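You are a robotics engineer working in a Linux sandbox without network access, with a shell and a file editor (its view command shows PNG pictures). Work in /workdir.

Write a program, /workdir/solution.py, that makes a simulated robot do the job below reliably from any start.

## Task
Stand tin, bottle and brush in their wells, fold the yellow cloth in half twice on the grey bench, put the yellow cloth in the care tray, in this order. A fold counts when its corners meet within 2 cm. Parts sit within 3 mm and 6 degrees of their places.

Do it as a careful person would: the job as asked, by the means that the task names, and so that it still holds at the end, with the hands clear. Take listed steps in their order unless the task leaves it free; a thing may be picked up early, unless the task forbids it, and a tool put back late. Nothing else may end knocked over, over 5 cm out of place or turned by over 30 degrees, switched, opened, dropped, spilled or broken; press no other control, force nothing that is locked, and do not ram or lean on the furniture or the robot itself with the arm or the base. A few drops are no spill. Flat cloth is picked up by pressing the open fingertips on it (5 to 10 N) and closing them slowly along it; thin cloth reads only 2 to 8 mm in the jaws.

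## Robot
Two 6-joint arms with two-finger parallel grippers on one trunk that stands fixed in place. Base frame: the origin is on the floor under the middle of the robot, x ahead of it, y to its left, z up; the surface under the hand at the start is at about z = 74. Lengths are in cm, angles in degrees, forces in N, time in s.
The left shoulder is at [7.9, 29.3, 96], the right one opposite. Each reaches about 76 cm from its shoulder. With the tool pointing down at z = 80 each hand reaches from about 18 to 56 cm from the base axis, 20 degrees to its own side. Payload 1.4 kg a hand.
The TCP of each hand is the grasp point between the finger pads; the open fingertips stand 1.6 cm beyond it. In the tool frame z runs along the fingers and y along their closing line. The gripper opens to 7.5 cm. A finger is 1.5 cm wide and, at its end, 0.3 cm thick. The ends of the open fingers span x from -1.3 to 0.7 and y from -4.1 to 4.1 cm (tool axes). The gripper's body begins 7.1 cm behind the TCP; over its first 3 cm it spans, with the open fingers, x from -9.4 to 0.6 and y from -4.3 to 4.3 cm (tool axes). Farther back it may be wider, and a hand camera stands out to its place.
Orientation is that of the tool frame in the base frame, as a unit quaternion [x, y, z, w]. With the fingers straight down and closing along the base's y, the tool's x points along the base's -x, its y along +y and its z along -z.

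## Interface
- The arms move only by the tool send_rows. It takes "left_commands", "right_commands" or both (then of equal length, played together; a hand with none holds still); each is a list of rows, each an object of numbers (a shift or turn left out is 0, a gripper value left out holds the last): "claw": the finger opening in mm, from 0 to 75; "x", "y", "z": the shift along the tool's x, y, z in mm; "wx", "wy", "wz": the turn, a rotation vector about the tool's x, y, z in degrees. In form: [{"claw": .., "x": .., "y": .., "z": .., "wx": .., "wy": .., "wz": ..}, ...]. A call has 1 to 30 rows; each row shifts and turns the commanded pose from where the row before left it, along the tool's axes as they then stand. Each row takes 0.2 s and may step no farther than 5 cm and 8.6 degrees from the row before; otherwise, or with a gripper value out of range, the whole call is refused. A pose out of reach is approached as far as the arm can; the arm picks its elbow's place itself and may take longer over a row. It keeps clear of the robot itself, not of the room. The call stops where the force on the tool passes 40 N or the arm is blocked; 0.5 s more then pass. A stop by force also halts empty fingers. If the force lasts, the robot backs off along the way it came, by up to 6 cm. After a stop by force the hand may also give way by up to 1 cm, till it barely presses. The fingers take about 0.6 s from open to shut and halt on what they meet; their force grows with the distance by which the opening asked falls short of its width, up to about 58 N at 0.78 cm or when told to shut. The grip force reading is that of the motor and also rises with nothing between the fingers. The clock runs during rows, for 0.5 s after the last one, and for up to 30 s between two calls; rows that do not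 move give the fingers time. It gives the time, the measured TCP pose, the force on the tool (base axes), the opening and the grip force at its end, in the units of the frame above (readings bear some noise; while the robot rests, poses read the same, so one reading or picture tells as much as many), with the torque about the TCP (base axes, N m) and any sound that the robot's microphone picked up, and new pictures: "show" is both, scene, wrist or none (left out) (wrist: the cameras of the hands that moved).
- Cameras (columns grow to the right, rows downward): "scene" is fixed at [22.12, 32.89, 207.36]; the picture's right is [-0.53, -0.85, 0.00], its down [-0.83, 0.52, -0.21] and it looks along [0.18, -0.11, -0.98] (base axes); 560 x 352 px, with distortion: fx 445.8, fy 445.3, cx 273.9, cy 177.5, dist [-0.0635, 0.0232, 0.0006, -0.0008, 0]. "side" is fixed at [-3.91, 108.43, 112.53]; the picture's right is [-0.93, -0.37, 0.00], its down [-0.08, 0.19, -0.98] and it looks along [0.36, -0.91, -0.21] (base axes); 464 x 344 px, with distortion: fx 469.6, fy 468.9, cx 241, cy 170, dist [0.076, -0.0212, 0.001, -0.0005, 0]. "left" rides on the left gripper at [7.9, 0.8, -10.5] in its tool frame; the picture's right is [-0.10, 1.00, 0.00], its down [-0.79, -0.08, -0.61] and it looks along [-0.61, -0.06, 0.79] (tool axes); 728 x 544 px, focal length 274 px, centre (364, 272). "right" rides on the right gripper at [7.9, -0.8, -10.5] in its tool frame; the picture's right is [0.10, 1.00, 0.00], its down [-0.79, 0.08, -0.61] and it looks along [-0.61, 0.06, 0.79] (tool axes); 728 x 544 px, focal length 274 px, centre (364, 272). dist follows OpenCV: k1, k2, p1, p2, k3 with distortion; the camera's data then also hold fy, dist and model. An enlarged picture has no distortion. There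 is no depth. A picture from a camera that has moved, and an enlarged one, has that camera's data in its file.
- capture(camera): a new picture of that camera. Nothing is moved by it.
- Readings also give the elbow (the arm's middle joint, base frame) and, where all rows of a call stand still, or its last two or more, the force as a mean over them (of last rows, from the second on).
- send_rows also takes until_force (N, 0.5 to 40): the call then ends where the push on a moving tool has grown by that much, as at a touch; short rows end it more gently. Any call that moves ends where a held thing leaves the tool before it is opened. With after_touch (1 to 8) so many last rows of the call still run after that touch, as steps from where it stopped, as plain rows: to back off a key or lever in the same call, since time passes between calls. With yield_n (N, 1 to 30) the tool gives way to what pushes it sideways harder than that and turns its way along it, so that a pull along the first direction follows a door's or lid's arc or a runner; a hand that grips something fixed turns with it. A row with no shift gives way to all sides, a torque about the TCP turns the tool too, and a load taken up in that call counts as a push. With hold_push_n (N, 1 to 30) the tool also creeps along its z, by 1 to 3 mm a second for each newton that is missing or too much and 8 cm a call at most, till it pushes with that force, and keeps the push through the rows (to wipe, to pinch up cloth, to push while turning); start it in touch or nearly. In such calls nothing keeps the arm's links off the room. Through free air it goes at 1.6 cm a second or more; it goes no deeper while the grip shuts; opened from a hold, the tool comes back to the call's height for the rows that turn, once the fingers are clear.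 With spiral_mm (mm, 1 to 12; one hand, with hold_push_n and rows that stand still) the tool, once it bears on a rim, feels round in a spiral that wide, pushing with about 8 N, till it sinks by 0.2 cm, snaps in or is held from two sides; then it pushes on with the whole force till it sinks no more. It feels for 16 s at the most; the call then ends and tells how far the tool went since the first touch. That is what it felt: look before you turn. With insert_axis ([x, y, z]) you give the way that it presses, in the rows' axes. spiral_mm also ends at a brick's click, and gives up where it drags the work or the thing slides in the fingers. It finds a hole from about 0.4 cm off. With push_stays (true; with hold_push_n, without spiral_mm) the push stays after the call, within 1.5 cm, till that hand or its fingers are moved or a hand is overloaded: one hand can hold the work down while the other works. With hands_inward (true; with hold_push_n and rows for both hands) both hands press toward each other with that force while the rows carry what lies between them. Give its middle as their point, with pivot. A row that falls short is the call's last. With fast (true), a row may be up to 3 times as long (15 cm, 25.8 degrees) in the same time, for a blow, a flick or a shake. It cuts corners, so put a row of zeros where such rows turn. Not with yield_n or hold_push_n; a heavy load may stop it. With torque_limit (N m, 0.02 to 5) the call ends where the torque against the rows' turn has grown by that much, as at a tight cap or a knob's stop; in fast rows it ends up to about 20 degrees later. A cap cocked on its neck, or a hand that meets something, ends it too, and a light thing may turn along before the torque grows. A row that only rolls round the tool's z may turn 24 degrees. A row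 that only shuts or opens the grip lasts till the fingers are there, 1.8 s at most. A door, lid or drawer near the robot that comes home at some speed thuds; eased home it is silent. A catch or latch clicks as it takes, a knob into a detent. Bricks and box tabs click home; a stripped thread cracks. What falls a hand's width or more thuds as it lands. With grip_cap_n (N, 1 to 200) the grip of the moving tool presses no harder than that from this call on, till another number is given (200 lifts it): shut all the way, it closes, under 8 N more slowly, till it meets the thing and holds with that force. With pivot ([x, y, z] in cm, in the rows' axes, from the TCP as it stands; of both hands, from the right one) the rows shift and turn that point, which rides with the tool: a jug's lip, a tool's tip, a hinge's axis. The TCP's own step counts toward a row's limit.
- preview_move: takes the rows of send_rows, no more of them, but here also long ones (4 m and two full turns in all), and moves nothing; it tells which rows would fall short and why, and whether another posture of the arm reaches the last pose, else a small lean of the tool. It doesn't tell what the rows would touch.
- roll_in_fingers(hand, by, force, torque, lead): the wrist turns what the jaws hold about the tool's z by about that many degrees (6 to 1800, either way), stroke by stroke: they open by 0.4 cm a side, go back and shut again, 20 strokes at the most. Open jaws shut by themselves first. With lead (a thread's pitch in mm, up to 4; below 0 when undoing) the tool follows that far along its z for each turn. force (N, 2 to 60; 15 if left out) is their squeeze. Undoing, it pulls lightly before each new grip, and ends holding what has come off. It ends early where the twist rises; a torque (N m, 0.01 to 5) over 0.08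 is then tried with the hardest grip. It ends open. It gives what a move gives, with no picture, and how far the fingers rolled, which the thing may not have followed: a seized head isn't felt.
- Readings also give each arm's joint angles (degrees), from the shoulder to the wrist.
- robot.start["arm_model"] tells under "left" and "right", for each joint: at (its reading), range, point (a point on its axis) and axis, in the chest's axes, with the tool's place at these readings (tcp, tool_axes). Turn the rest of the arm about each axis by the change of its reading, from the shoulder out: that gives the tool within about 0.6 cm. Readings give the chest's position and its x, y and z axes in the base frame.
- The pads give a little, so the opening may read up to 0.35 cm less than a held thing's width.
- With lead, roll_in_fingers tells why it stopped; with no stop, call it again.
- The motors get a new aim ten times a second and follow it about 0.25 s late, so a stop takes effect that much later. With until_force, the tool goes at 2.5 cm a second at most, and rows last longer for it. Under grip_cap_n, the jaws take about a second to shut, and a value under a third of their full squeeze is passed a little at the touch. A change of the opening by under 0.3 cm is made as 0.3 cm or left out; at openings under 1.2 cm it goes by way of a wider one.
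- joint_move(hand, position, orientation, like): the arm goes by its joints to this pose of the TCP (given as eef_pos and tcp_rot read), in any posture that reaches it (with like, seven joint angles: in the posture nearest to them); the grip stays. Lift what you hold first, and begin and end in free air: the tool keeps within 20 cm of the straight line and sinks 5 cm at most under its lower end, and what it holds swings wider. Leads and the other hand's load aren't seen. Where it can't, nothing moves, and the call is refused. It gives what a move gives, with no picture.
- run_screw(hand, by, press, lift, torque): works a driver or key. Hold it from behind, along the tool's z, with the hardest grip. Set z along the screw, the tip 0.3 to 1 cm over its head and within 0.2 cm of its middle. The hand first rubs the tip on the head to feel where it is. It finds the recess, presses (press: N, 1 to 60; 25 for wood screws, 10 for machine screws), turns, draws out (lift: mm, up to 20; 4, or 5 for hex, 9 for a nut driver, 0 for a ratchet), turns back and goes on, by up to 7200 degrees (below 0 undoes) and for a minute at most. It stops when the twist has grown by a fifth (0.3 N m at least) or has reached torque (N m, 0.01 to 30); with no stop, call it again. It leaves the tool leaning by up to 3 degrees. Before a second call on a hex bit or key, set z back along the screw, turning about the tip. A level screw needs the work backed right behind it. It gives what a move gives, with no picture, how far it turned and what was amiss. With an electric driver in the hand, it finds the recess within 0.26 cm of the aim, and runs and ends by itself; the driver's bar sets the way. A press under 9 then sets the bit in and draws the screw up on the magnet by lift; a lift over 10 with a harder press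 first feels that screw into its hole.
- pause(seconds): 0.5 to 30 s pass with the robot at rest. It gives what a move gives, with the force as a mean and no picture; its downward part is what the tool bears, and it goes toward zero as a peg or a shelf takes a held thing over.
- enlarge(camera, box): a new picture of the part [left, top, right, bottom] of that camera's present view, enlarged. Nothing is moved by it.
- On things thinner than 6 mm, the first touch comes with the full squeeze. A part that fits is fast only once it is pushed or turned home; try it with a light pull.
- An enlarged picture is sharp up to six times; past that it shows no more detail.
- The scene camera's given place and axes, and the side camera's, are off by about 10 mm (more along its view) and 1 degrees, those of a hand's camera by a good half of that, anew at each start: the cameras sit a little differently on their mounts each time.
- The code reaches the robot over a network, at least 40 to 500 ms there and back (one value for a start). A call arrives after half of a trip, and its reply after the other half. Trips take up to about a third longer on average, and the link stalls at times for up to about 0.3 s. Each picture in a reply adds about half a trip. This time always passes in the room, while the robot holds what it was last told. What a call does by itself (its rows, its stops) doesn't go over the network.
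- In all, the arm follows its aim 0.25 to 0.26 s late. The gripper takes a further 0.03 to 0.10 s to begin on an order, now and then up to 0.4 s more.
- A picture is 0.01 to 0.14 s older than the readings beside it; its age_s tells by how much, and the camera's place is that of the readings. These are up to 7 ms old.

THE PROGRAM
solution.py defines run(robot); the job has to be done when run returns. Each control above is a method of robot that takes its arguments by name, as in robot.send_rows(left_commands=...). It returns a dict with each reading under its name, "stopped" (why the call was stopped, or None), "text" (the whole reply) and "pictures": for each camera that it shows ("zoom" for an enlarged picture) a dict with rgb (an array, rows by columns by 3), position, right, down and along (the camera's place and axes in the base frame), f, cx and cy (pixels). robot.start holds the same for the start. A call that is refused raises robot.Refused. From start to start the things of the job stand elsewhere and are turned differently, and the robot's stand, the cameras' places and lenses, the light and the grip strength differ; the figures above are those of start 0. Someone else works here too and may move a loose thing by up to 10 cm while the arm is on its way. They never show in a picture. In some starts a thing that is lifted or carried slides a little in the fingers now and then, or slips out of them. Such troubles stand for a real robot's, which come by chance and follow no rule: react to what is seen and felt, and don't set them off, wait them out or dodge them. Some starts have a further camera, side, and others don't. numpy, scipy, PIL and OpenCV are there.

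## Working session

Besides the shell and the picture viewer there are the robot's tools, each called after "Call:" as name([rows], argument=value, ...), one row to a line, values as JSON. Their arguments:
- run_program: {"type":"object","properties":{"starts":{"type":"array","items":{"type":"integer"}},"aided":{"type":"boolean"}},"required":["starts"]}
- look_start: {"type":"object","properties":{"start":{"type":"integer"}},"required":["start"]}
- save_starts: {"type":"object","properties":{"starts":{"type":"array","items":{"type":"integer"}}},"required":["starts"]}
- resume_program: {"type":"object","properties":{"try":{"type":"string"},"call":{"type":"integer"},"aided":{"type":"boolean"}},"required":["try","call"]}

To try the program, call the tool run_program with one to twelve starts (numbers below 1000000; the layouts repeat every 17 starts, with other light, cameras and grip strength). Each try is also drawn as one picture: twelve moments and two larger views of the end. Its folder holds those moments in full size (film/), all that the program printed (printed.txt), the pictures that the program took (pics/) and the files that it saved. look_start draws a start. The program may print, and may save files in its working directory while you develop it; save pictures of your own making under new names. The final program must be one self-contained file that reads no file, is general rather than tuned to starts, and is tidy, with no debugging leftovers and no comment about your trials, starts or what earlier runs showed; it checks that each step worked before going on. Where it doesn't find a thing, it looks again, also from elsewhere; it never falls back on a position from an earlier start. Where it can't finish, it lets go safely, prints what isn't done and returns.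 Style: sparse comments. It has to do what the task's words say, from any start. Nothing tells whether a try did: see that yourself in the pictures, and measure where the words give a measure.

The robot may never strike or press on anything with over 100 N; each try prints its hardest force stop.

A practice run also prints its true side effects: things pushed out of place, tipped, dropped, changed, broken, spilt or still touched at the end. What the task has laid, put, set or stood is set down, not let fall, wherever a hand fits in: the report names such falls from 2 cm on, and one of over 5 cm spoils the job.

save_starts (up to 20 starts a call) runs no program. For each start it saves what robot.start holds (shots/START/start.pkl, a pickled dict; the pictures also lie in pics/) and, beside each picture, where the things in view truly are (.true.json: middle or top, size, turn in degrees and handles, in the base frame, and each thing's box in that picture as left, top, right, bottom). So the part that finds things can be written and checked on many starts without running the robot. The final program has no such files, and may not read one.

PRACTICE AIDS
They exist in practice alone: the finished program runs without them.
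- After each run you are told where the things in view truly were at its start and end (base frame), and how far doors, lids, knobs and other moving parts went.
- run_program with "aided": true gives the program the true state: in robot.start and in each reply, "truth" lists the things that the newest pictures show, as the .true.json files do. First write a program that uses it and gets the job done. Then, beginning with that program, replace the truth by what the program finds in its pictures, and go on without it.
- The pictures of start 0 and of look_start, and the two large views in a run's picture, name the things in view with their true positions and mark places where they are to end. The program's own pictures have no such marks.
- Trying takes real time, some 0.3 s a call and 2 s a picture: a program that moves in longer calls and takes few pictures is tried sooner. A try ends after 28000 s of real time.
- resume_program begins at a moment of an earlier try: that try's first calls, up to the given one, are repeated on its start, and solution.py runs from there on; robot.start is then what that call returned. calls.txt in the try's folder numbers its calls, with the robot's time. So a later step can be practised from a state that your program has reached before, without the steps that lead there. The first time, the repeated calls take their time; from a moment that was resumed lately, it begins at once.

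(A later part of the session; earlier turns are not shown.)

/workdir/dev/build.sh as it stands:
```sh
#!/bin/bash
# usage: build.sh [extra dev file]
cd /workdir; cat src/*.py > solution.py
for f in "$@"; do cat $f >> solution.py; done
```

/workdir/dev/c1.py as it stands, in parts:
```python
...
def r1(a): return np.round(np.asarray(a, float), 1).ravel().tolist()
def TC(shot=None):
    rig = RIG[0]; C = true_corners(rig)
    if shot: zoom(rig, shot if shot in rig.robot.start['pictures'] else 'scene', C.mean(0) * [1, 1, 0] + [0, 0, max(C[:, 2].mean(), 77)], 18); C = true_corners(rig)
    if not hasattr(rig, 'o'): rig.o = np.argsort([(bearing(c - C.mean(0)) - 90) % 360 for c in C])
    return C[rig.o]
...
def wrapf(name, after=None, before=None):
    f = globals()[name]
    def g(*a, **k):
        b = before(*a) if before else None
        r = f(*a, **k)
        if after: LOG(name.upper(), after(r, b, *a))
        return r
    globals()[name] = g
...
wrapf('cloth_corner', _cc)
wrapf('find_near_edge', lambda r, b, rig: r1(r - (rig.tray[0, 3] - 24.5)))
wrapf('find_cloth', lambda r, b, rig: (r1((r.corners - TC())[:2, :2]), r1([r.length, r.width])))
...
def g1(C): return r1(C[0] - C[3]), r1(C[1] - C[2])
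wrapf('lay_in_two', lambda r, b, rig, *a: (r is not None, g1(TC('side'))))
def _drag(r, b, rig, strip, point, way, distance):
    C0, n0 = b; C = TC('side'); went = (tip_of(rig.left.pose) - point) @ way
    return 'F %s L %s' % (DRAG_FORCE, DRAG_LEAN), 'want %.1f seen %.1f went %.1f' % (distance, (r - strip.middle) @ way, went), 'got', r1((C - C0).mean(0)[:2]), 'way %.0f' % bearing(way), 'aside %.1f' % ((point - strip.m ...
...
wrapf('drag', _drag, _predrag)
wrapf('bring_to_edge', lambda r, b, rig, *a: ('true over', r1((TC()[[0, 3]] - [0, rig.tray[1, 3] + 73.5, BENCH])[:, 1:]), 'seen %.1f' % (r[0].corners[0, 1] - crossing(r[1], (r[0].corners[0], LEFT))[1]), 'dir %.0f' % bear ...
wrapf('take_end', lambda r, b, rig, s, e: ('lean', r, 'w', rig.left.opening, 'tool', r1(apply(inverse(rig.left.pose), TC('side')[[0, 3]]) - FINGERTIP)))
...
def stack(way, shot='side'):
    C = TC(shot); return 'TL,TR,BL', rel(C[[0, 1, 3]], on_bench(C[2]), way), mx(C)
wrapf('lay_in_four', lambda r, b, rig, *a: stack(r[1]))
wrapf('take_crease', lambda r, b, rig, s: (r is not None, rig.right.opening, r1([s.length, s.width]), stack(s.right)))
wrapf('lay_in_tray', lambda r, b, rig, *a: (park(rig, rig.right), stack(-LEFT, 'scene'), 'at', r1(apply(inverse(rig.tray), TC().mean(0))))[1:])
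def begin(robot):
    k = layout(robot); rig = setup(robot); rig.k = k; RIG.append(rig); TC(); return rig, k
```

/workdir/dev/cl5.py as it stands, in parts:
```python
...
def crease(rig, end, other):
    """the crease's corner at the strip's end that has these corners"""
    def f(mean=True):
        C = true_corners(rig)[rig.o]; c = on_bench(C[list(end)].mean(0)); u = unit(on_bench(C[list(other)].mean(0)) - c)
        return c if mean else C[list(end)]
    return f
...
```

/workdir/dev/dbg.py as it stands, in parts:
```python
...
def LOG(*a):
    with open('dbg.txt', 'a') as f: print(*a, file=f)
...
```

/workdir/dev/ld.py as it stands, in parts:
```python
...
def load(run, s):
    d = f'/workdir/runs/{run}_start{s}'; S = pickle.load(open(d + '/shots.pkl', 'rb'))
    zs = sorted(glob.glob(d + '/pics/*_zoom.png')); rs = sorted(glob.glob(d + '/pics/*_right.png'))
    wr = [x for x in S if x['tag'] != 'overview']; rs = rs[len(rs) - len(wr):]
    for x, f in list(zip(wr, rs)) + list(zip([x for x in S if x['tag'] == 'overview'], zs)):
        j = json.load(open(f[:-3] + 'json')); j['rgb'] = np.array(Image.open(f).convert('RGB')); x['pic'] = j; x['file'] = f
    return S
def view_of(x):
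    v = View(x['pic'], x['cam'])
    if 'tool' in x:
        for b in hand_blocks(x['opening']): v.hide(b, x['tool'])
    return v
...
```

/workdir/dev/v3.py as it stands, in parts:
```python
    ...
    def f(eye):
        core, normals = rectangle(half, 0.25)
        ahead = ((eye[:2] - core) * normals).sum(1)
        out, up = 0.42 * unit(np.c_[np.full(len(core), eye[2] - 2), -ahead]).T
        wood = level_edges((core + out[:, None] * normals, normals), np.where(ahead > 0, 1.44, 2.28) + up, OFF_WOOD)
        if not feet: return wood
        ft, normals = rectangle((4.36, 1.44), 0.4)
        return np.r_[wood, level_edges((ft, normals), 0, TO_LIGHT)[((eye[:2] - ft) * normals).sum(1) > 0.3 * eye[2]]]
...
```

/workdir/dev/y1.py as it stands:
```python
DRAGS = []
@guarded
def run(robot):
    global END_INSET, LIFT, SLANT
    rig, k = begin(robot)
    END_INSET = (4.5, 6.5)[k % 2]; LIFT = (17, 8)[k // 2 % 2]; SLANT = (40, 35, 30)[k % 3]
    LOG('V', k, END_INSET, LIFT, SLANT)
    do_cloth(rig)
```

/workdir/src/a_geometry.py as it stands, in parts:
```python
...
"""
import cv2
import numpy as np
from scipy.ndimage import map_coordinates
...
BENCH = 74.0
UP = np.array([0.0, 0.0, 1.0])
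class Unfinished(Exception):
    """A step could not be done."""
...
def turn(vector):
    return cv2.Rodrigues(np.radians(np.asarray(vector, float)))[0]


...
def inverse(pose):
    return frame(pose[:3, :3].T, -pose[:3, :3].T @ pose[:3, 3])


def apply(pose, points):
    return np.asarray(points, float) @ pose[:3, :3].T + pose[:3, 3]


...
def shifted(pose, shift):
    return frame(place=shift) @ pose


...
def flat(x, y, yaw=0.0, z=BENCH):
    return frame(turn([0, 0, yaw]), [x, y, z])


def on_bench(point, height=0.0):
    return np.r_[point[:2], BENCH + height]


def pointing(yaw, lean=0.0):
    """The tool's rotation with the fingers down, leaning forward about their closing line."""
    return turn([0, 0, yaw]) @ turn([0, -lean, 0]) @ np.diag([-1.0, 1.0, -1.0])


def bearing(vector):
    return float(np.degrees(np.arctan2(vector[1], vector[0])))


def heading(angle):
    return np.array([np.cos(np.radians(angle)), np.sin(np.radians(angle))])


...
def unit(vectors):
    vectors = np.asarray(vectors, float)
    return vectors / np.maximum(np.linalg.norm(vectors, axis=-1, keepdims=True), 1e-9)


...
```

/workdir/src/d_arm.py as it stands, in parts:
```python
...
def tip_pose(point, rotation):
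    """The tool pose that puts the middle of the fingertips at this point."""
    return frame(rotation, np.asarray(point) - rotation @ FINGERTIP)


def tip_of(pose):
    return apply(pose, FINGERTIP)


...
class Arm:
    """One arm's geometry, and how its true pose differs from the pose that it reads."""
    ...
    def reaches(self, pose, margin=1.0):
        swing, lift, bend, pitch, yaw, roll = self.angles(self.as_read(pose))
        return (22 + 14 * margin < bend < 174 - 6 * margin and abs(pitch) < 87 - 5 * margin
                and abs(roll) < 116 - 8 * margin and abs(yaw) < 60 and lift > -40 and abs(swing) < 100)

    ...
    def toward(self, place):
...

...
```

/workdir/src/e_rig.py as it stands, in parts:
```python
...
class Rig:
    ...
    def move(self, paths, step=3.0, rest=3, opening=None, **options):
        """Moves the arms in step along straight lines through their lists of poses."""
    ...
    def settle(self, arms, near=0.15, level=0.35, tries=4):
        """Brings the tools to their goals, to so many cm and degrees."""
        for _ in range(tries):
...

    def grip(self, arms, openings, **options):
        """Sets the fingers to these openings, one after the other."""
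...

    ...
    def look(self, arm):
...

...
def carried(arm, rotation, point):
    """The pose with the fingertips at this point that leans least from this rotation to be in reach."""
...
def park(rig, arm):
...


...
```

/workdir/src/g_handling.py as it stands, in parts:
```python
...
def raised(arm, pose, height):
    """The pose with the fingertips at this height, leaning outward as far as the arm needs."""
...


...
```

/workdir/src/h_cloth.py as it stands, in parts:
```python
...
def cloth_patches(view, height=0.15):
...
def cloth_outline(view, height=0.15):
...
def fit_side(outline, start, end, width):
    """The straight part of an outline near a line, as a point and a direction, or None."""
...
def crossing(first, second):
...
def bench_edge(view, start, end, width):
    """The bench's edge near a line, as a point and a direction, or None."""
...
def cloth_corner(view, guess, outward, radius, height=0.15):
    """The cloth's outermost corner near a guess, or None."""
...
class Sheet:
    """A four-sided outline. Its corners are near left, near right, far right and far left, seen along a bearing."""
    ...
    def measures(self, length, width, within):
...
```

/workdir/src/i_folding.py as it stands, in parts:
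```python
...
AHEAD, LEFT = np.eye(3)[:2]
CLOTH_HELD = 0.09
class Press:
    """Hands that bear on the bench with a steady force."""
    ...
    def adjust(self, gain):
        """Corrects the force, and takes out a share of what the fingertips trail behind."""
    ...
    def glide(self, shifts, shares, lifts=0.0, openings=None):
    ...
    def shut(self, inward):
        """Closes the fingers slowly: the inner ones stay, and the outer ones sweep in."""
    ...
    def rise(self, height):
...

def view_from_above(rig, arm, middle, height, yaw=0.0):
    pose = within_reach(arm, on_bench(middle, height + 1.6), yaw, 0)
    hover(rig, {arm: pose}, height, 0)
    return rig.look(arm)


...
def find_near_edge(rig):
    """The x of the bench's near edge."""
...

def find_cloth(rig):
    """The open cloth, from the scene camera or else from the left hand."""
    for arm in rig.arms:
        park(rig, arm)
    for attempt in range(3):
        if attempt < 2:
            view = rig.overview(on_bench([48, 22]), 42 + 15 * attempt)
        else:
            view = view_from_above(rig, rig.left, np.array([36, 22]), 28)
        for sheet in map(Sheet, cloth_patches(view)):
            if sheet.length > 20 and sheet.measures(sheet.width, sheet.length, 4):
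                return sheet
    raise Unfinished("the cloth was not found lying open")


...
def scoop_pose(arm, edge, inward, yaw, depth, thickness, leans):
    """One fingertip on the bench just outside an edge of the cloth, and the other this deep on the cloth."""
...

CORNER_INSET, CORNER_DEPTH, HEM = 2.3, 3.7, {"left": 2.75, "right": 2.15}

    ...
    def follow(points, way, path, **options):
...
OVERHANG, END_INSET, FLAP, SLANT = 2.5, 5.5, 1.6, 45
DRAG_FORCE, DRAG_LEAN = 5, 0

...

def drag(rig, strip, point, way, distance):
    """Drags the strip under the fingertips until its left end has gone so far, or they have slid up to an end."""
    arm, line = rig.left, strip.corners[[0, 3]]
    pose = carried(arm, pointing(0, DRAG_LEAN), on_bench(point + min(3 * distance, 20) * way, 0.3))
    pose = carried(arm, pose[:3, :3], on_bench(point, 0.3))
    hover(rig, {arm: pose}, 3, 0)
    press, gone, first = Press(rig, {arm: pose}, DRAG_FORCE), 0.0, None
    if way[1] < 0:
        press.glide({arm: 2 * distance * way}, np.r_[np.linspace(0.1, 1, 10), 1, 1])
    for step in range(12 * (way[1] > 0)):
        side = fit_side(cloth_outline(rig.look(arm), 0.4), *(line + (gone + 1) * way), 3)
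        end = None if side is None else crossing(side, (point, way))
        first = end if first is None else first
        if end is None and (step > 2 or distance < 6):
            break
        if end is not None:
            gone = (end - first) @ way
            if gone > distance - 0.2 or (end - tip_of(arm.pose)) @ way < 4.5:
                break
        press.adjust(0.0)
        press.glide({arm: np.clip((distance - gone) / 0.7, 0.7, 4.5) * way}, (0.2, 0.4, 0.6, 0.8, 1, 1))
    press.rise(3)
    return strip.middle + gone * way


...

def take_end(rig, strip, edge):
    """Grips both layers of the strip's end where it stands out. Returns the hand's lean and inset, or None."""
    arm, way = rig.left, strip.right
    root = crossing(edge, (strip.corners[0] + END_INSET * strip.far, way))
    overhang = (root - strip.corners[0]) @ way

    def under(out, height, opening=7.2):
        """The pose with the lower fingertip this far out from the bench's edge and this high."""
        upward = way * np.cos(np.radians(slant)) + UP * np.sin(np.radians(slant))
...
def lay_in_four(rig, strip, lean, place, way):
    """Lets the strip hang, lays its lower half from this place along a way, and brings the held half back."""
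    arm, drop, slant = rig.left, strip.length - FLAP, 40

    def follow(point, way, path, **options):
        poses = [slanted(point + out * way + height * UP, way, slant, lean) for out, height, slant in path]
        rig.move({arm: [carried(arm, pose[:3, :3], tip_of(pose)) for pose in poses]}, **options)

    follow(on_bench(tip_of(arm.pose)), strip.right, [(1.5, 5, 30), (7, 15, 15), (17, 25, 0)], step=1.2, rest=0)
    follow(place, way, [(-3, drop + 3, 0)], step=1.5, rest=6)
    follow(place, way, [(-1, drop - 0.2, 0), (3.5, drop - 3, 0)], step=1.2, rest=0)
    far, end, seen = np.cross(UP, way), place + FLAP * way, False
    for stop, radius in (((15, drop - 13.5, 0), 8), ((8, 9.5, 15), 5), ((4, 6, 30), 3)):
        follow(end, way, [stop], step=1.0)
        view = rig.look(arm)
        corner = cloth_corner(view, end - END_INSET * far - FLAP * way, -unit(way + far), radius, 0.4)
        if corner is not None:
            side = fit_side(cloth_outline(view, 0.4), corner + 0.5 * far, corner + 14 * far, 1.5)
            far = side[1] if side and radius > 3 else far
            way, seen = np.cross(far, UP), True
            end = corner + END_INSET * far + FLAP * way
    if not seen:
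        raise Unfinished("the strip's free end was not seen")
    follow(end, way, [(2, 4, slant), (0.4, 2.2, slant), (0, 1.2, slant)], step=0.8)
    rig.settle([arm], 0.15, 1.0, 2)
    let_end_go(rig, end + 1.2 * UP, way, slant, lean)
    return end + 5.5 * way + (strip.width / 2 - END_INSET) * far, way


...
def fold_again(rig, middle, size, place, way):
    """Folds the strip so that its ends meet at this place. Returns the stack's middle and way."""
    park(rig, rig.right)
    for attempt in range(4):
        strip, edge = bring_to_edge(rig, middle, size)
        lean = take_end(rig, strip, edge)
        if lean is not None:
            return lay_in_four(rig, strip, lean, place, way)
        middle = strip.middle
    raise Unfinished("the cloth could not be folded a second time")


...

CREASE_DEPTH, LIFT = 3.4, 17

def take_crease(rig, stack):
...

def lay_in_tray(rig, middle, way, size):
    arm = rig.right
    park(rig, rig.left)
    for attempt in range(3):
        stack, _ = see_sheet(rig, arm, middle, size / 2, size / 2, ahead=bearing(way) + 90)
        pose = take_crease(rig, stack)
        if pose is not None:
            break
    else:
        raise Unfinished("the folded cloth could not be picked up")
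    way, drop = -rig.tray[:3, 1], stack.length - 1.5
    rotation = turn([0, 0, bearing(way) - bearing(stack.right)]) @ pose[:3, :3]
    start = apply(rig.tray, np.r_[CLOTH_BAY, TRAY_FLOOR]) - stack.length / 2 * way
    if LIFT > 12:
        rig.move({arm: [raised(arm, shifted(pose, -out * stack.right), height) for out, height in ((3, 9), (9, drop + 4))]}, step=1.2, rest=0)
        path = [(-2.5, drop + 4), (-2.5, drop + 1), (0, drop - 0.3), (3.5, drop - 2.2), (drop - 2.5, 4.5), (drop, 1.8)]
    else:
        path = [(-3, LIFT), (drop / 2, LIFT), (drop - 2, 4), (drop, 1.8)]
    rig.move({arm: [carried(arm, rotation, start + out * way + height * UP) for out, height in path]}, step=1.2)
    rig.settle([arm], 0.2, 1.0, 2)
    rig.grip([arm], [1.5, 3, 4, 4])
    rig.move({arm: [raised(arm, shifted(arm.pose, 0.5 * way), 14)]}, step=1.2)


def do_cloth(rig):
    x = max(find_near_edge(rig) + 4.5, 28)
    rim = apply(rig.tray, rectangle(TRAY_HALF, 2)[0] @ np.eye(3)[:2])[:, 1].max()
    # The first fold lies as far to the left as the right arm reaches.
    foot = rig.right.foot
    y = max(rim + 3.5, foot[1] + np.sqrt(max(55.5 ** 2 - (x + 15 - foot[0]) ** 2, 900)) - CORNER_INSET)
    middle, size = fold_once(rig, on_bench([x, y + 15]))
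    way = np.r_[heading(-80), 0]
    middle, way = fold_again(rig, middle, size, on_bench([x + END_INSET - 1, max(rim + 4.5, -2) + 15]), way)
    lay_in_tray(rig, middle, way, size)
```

View /workdir/t.png

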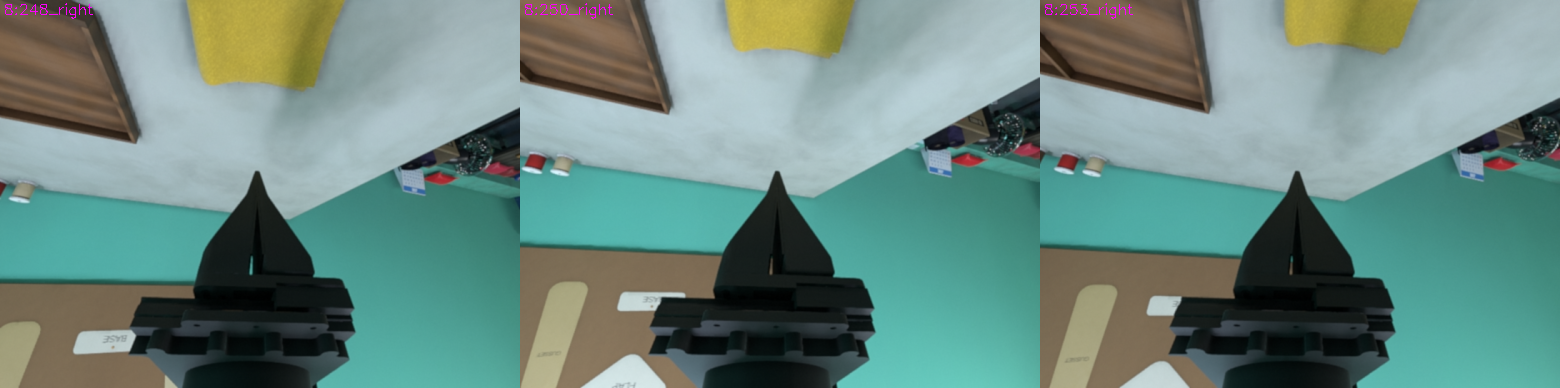

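```bash
cd /workdir; cp -r src bak/src_d; python3 - <<'E'
s = open('src/i_folding.py').read()
a = s.index('def view_from_above'); b = s.index('def find_cloth')
s = s[:a] + '''def view_of(rig, arm, points, yaw=0.0, lowest=14):
    """Looks down on these points from as close by as shows them all."""
    middle, ahead = on_bench(np.mean(points, 0)), np.r_[heading(yaw), 0]
    inward = unit(on_bench(arm.foot) - middle)
    for height, lean, short, back in itertools.product(range(lowest, 30, 3), range(0, 31, 10), (0, 4, 8, 12), range(0, 21, 2)):
        pose = tip_pose(middle + height * UP - back * ahead + short * inward, pointing(yaw, lean))
        right, down, along = apply(inverse(pose @ arm.camera_on_tool), points).T
        if (np.abs(right) < 1.25 * along).all() and (np.abs(down + 0.35 * along) < 0.6 * along).all() and arm.reaches(pose):
            hover(rig, {arm: pose}, height, 0)
            return rig.look(arm)
    raise Unfinished("the %s hand cannot look at the cloth" % arm.name)


def see_sheet(rig, arm, middle, length, width, within=3.0, ahead=0.0):
    """Finds the cloth near a place from above, as a sheet of about this size."""
    for spare in (3, 5, 9):
        corners = np.mgrid[-1:2:2, -1:2:2, 0:1].reshape(3, -1).T * [width / 2 + spare, length / 2 + spare, 0]
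        for outline in cloth_patches(view_of(rig, arm, apply(flat(*middle[:2], ahead), corners), ahead), 0.4)[:1]:
            sheet = Sheet(outline, ahead)
            if sheet.measures(length, width, within):
                return sheet
            middle = sheet.middle
    raise Unfinished("the cloth was not seen lying as it should")


def find_edge(rig, guess, outward, doubt, yaw):
    """A point on the bench's edge near a guess, seen by the left hand from afar and then from close by."""
    along = np.cross(UP, outward)
    for turned, height in ((0, 14), (15, 20), (-15, 17)):
        edge = bench_edge(view_of(rig, rig.left, [guess - doubt * outward, guess + doubt * outward], yaw + turned, height),
                          guess - 14 * along, guess + 14 * along, doubt)
        if edge:
            point = edge[0]
            close = bench_edge(view_of(rig, rig.left, [point], yaw, 5), point - 10 * along, point + 10 * along, 3.5)
            return (close or edge)[0]
    raise Unfinished("the bench's edge was not found")


''' + s[b:]
s = s.replace("view = view_from_above(rig, rig.left, np.array([36, 22]), 28)", "view = view_of(rig, rig.left, [on_bench([20, 22]), on_bench([70, 22])])")
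s = s.replace('{"left": 2.75, "right": 2.15}', '{"left": 3.0, "right": 1.6}')
a = s.index('def drag('); b = s.index('def take_end')
s = s[:a] + '''def take_crease(rig, arm, point, inward, yaw, thickness):
    """Pinches up all layers at this point of a crease. Returns the hand's pose, or None."""
    pose = scoop_pose(arm, point, inward, yaw, CREASE_DEPTH, thickness, range(0, 36, 5))
    hover(rig, {arm: pose}, 4, CREASE_DEPTH + 0.7)
    rig.settle([arm], 0.2, 0.7, 2)
    along = np.cross(UP, inward)
    side = fit_side(cloth_outline(rig.look(arm), 0.7), point - 8 * along, point + 8 * along, 2)
    if side:
        pose = shifted(pose, crossing(side, (point, inward)) - point)
    press = Press(rig, {arm: pose}, 7)
    press.shut({arm: inward})
    press.rise(2.5)
    if arm.opening > CLOTH_HELD:
        return press.poses[arm]
    rig.grip([arm], [2, 4, 4])
    return None


def pull_to_edge(rig, strip, edge):
    """Pulls the strip by its crease until its left end stands out over the bench's edge."""
    arm, right, corner = rig.left, strip.right, strip.corners[0]
    pose = take_crease(rig, arm, strip.corners[3] + CREASE_INSET * right, -strip.far, bearing(right), 0.15)
    if pose is None:
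        return strip.middle, right
    point, rotation = on_bench(tip_of(pose)), turn([0, 0, -bearing(right)]) @ pose[:3, :3]
    for step in range(10):
        far = np.cross(UP, right)
        view = rig.look(arm)
        side = fit_side(cloth_outline(view, 0.3), corner + 2 * right, corner + 24 * right, 4)
        right = side[1] if side else right
        seen = cloth_corner(view, corner, -unit(right + far), 4, 0.3)
        corner = corner if seen is None else seen
        side = bench_edge(view, edge - 14 * AHEAD, edge + 14 * AHEAD, 2.5) if point[1] > edge[1] - 7 else None
        edge = side[0] if side else edge
        missing = edge[1] + OVERHANG - (corner + END_INSET * np.cross(UP, right))[1]
        if missing < 0.4:
            break
        # The strip swings in behind the pull; going outward as well turns it back.
        ahead = min(missing, 7)
        shift = ahead * LEFT + np.clip((bearing(right) + 90 + 1.2 * ahead - SKEW) / 2.5, 0, 0.7 * ahead) * AHEAD
        point, corner = point + shift, corner + shift
        rig.move({arm: [carried(arm, turn([0, 0, bearing(right)]) @ rotation, point + 2 * UP)]}, step=1.0)
    rig.move({arm: [shifted(arm.pose, -1.0 * UP)]})
    rig.grip([arm], [1.5, 3, 4, 4])
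    rig.move({arm: [raised(arm, arm.pose, 8)]}, step=1.2)
    return corner + strip.length / 2 * right + strip.width / 2 * np.cross(UP, right), right


def drag(rig, point, way, distance):
    """Drags the strip under the fingertips, their straight backs leading."""
    arm = rig.left
    yaw = max(bearing(-way), arm.toward(point + distance * way) - 100) if way[1] > 0 else 0
    pose = carried(arm, pointing(yaw, DRAG_LEAN), on_bench(point, 0.3))
    hover(rig, {arm: pose}, 3, 0)
    press, count = Press(rig, {arm: pose}, DRAG_FORCE), int(distance / 4.2) + 1
    for step in range(count):
        press.adjust(0.0)
        press.glide({arm: distance / count * way}, (0.2, 0.4, 0.6, 0.8, 1, 1))
    press.rise(3)


def bring_to_edge(rig, middle, size, edge):
    """Brings the strip's left end out over the bench's edge. Returns the strip and that edge."""
    arm, x, length, right = rig.left, middle[0], None, -LEFT
    for stroke in range(12):
        strip = see_sheet(rig, arm, middle, size, size / 2, 4.0, bearing(right) + 90)
        if strip.corners[0, 1] > edge[1] - 4:
            side = bench_edge(rig.look(arm), edge - 14 * AHEAD, edge + 14 * AHEAD, 3)
            edge = side[0] if side else edge
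        # An end that droops is out of sight; the other end then tells where it is.
        length = strip.length if length is None else length
        end = strip.corners[0] + END_INSET * strip.far
        missing = OVERHANG + edge[1] - end[1] - max(length - strip.length - 0.7, 0) * (not PULL)
        if -0.7 < missing < 0.7 or PULL and missing < 0.7:
            return strip, (edge, AHEAD)
        if PULL and missing > 4:
            middle, right = pull_to_edge(rig, strip, edge)
        else:
            way = np.sign(missing) * unit(LEFT + np.clip((x - strip.middle[0]) / 10, -0.15, 0.15) * (not PULL) * AHEAD)
            distance = min(abs(missing), 12) * (1 if missing > 0 else 2) + 0.3
            drag(rig, strip.middle + 4 * way, way, distance)
            middle = strip.middle + 0.7 * distance * way
    raise Unfinished("the cloth could not be brought to the bench's edge")


''' + s[b:]
s = s.replace("DRAG_FORCE, DRAG_LEAN = 5, 0", "DRAG_FORCE, DRAG_LEAN, PULL, SKEW, CREASE_INSET, CREASE_DEPTH = 5, 0, True, 12, 2.2, 3.4")
s = s.replace('''    follow(place, way, [(-3, drop + 3, 0)], step=1.5, rest=6)
    follow(place, way, [(-1, drop - 0.2, 0), (3.5, drop - 3, 0)], step=1.2, rest=0)
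''', '''    follow(place, way, [(-11, drop + 3, 0)], step=1.5, rest=6)
    # Dragging the free end a little way draws its corners out flat.
    follow(place, way, [(-8.5, drop - 0.2, 0), (-3, drop - 4, 0), (3, drop - 6, 0), (11, drop - 6, 0)], step=1.2, rest=0)
''')
s = s.replace('''    park(rig, rig.right)
    for attempt in range(4):
        strip, edge = bring_to_edge(rig, middle, size)
        lean = take_end(rig, strip, edge)
''', '''    park(rig, rig.right)
    edge = find_edge(rig, on_bench([middle[0], 52]), LEFT, 14, 0)
    for attempt in range(4):
        strip, side = bring_to_edge(rig, middle, size, edge)
        lean = take_end(rig, strip, side)
''')
a = s.index('CREASE_DEPTH, LIFT = 3.4, 17'); b = s.index('def lay_in_tray')
s = s[:a] + 'LIFT = 17\n\n\n' + s[b:]
s = s.replace('''        stack, _ = see_sheet(rig, arm, middle, size / 2, size / 2, ahead=bearing(way) + 90)
        pose = take_crease(rig, stack)
''', '''        stack = see_sheet(rig, arm, middle, size / 2, size / 2, ahead=bearing(way) + 90)
        pose = take_crease(rig, arm, stack.corners[1:3].mean(0), -stack.right, bearing(stack.far), 0.6)
''')
s = s.replace("x = max(find_near_edge(rig) + 4.5, 28)", "x = max(find_edge(rig, on_bench([27, 22]), -AHEAD, 12, -70)[0] + 3.5, 30)")
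s = s.replace("y = max(rim + 3.5, foot[1] + np.sqrt(max(55.5 ** 2 - (x + 15 - foot[0]) ** 2, 900)) - CORNER_INSET)",
              "y = max(rim + 3.5, min(foot[1] + np.sqrt(max(55.5 ** 2 - (x + 15 - foot[0]) ** 2, 900)) - CORNER_INSET, 5))")
open('src/i_folding.py','w').write(s)
s = open('src/a_geometry.py').read().replace('import cv2\n', 'import itertools\n\nimport cv2\n'); open('src/a_geometry.py','w').write(s)

s = open('dev/c1.py').read()
s = s.replace("wrapf('find_near_edge', lambda r, b, rig: r1(r - (rig.tray[0, 3] - 24.5)))", "wrapf('find_edge', lambda r, b, rig, g, o, *a: r1((r - rig.tray[:3, 3] - [-24.5, 73.5, 0]) @ o))")
a = s.index('def _drag'); b = s.index("wrapf('bring_to_edge'")
s = s[:a] + '''def sdir(C): return 'dir %.0f' % bearing(C[1] + C[2] - C[0] - C[3])
def _drag(r, b, rig, point, way, distance):
    C0, n0 = b; C = TC('side'); went = (tip_of(rig.left.pose) - point) @ way
    return 'F %s L %s' % (DRAG_FORCE, DRAG_LEAN), 'want %.1f went %.1f' % (distance, went), 'got', r1((C - C0).mean(0)[:2]), 'way %.0f' % bearing(way), sdir(C), g1(C)
wrapf('drag', _drag, lambda rig, *a: (TC(), rig.robot.n))
wrapf('pull_to_edge', lambda r, b, rig, *a: (sdir(TC('side')), 'seen %.0f' % bearing(r[1]), 'corner', r1(TC()[3] - [0, rig.tray[1, 3] + 73.5, BENCH]), g1(TC())))
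''' + s[b:]
s = s.replace("wrapf('take_crease', lambda r, b, rig, s: (r is not None, rig.right.opening, r1([s.length, s.width]), stack(s.right)))",
 "wrapf('take_crease', lambda r, b, rig, arm, p, i, *a: (r is not None, arm.opening, stack(-i) if arm is rig.right else g1(TC('side'))))")
open('dev/c1.py','w').write(s)
open('dev/y1.py','w').write('''@guarded
def run(robot):
    global END_INSET, LIFT, SLANT, PULL, DRAG_LEAN, SKEW
    rig, k = begin(robot)
    PULL = k % 2 == 0; END_INSET = (5, 6.5)[k // 2 % 2]; LIFT = (17, 8)[k // 4 % 2]; SLANT = 40; DRAG_LEAN = (0, -8)[k // 2 % 2]; SKEW = (12, 20)[k // 4 % 2]
    LOG('V', k, PULL, END_INSET, LIFT, DRAG_LEAN, SKEW)
    do_cloth(rig)
''')
E
cat > dev/v8.py <<'E'
exec(open('/workdir/dev/ld.py').read())
import time
st = pickle.load(open('/workdir/shots/0/start.pkl','rb'))
class R: pass
rig = R(); rig.left = Arm('left', st); rig.right = Arm('right', st); rig.look = lambda a: None
def hover(rig, poses, h, o):
    for a, p in poses.items(): print('    ', tip_of(p), 'lean %.0f' % np.degrees(np.arccos(-p[2,2])))
def T(name, f):
    t = time.time(); print(name)
    try: f()
    except Unfinished as e: print('    FAIL', e)
    print('     %.2fs' % (time.time() - t))
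def box(m, l, w, spare, ahead): return apply(flat(*m, ahead), np.mgrid[-1:2:2, -1:2:2, 0:1].reshape(3, -1).T * [w / 2 + spare, l / 2 + spare, 0])
for m, a in (((44,12),0), ((38,22),0), ((48,37),15), ((42,47),15)):
    for sp in (3,5,9): T('strip %s %s' % (m, sp), lambda: view_of(rig, rig.left, box(m,30,15,sp,a), a))
for m, a in (((44,7),10), ((38,16),10)):
    for sp in (3,5,9): T('stack %s %s' % (m, sp), lambda: view_of(rig, rig.right, box(m,15,15,sp,a), a))
g = on_bench([27,22])
for t, h in ((0,14),(15,20),(-15,17)): T('near', lambda: view_of(rig, rig.left, [g-12*AHEAD, g+12*AHEAD], -70+t, h))
for x in (18,23,33): T('near close', lambda: view_of(rig, rig.left, [on_bench([x,22])], -70, 5))
for x in (37,44):
    g = on_bench([x,52])
    T('left', lambda: view_of(rig, rig.left, [g-14*LEFT, g+14*LEFT], 0, 14))
    for y in (44,59): T('left close', lambda: view_of(rig, rig.left, [on_bench([x,y])], 0, 5))
T('cloth', lambda: view_of(rig, rig.left, [on_bench([20, 22]), on_bench([70, 22])]))
for x, y in ((51.5,25),(52.5,24),(45,35),(47,35)):
    for yaw in (-90, 90):
        T('scoop %s %s %s' % (x,y,yaw), lambda: hover(rig, {0: scoop_pose(rig.left, on_bench([x,y]), -AHEAD, yaw, 3.4, 0.15, range(0,36,5))}, 0, 0))
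E
python3 dev/v8.py | paste - - - | cut -c1-130
```

```text
strip (44, 12) 3		Traceback (most recent call last):
  File "/workdir/dev/v8.py", line 15, in <module>
    for sp in (3,5,9): T('strip %s %s' % (m, sp), lambda: view_of(rig, rig.left, box(m,30,15,sp,a), a))
                       ~^^^^^^^^^^^^^^^^^^^^^^^^^^^^^^^^^^^^^^^^^^^^^^^^^^^^^^^^^^^^^^^^^^^^^^^^^^^^^^^
  File "/workdir/dev/v8.py", line 10, in T
    try: f()
         ~^^
  File "/workdir/dev/v8.py", line 15, in <lambda>
    for sp in (3,5,9): T('strip %s %s' % (m, sp), lambda: view_of(rig, rig.left, box(m,30,15,sp,a), a))
                                                          ~~~~~~~^^^^^^^^^^^^^^^^^^^^^^^^^^^^^^^^^^^^^
TypeError: view_of() takes 1 positional argument but 4 were given
```

```bash
cd /workdir; sed -i 's/view_of(/look_at(/g' src/i_folding.py dev/v8.py; python3 dev/v8.py | paste - - - | cut -c1-130
```

```text
strip (44, 12) 3	     [42. 12. 88.] lean 0	     0.00s
strip (44, 12) 5	     [40. 12. 88.] lean 0	     0.00s
strip (44, 12) 9	     [32. 12. 88.] lean 10	     0.00s
strip (38, 22) 3	     [36. 22. 88.] lean 0	     0.00s
strip (38, 22) 5	     [34. 22. 88.] lean 0	     0.00s
strip (38, 22) 9	     [26. 22. 88.] lean 10	     0.00s
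strip (48, 37) 3	     [46.07 36.48 88.  ] lean 0	     0.00s
strip (48, 37) 5	     [44.14 35.96 88.  ] lean 0	     0.00s
strip (48, 37) 9	     [36.41 33.89 88.  ] lean 10	     0.00s
strip (42, 47) 3	     [40.07 46.48 88.  ] lean 0	     0.00s
strip (42, 47) 5	     [38.14 45.96 88.  ] lean 0	     0.00s
strip (42, 47) 9	     [30.41 43.89 88.  ] lean 10	     0.00s
stack (44, 7) 3	     [32.18  4.92 88.  ] lean 0	     0.01s
stack (44, 7) 5	     [35.23  3.17 88.  ] lean 0	     0.01s
stack (44, 7) 9	     [32.18  4.92 88.  ] lean 10	     0.01s
stack (38, 16) 3	     [25.87 10.98 88.  ] lean 0	     0.02s
stack (38, 16) 5	     [29.49  8.74 88.  ] lean 0	     0.01s
stack (38, 16) 9	     [26.18 13.92 88.  ] lean 10	     0.00s
near	     [27. 22. 88.] lean 0	     0.00s
near	     [27. 22. 94.] lean 0	     0.00s
near	     [27. 22. 91.] lean 0	     0.00s
near close	     [18. 22. 79.] lean 0	     0.00s
near close	     [23. 22. 79.] lean 0	     0.00s
near close	     [33. 22. 79.] lean 0	     0.00s
left	     [37. 52. 88.] lean 0	     0.00s
left close	     [37. 44. 79.] lean 0	     0.00s
left close	     [37. 59. 79.] lean 0	     0.00s
left	     [44. 52. 88.] lean 0	     0.00s
left close	     [44. 44. 79.] lean 0	     0.00s
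left close	     [44. 59. 79.] lean 0	     0.00s
cloth	     [25. 22. 88.] lean 20	     0.01s
scoop 51.5 25 -90	     [50.15 25.   74.08] lean 2	     0.00s
scoop 51.5 25 90	     [50.15 25.   74.08] lean 2	     0.00s
scoop 52.5 24 -90	     [51.15 24.   74.08] lean 2	     0.00s
scoop 52.5 24 90	     [51.15 24.   74.08] lean 2	     0.00s
scoop 45 35 -90	     [43.65 35.   74.08] lean 2	     0.00s
scoop 45 35 90	     [43.65 35.   74.08] lean 2	     0.00s
scoop 47 35 -90	     [45.65 35.   74.08] lean 2	     0.00s
scoop 47 35 90	     [45.65 35.   74.08] lean 2	     0.00s
```

```bash
cd /workdir; sed -i 's/look_at(rig, rig.left, \[point\], yaw, 5)/look_at(rig, rig.left, [np.maximum(point, (26, 0, 0))], yaw, 5)/' src/i_folding.py; dev/build.sh dev/dbg.py dev/c1.py dev/y1.py; python3 -m pyflakes solution.py 2>/dev/null | head; python3 -c "import solution"
```

```text
(no output)
```

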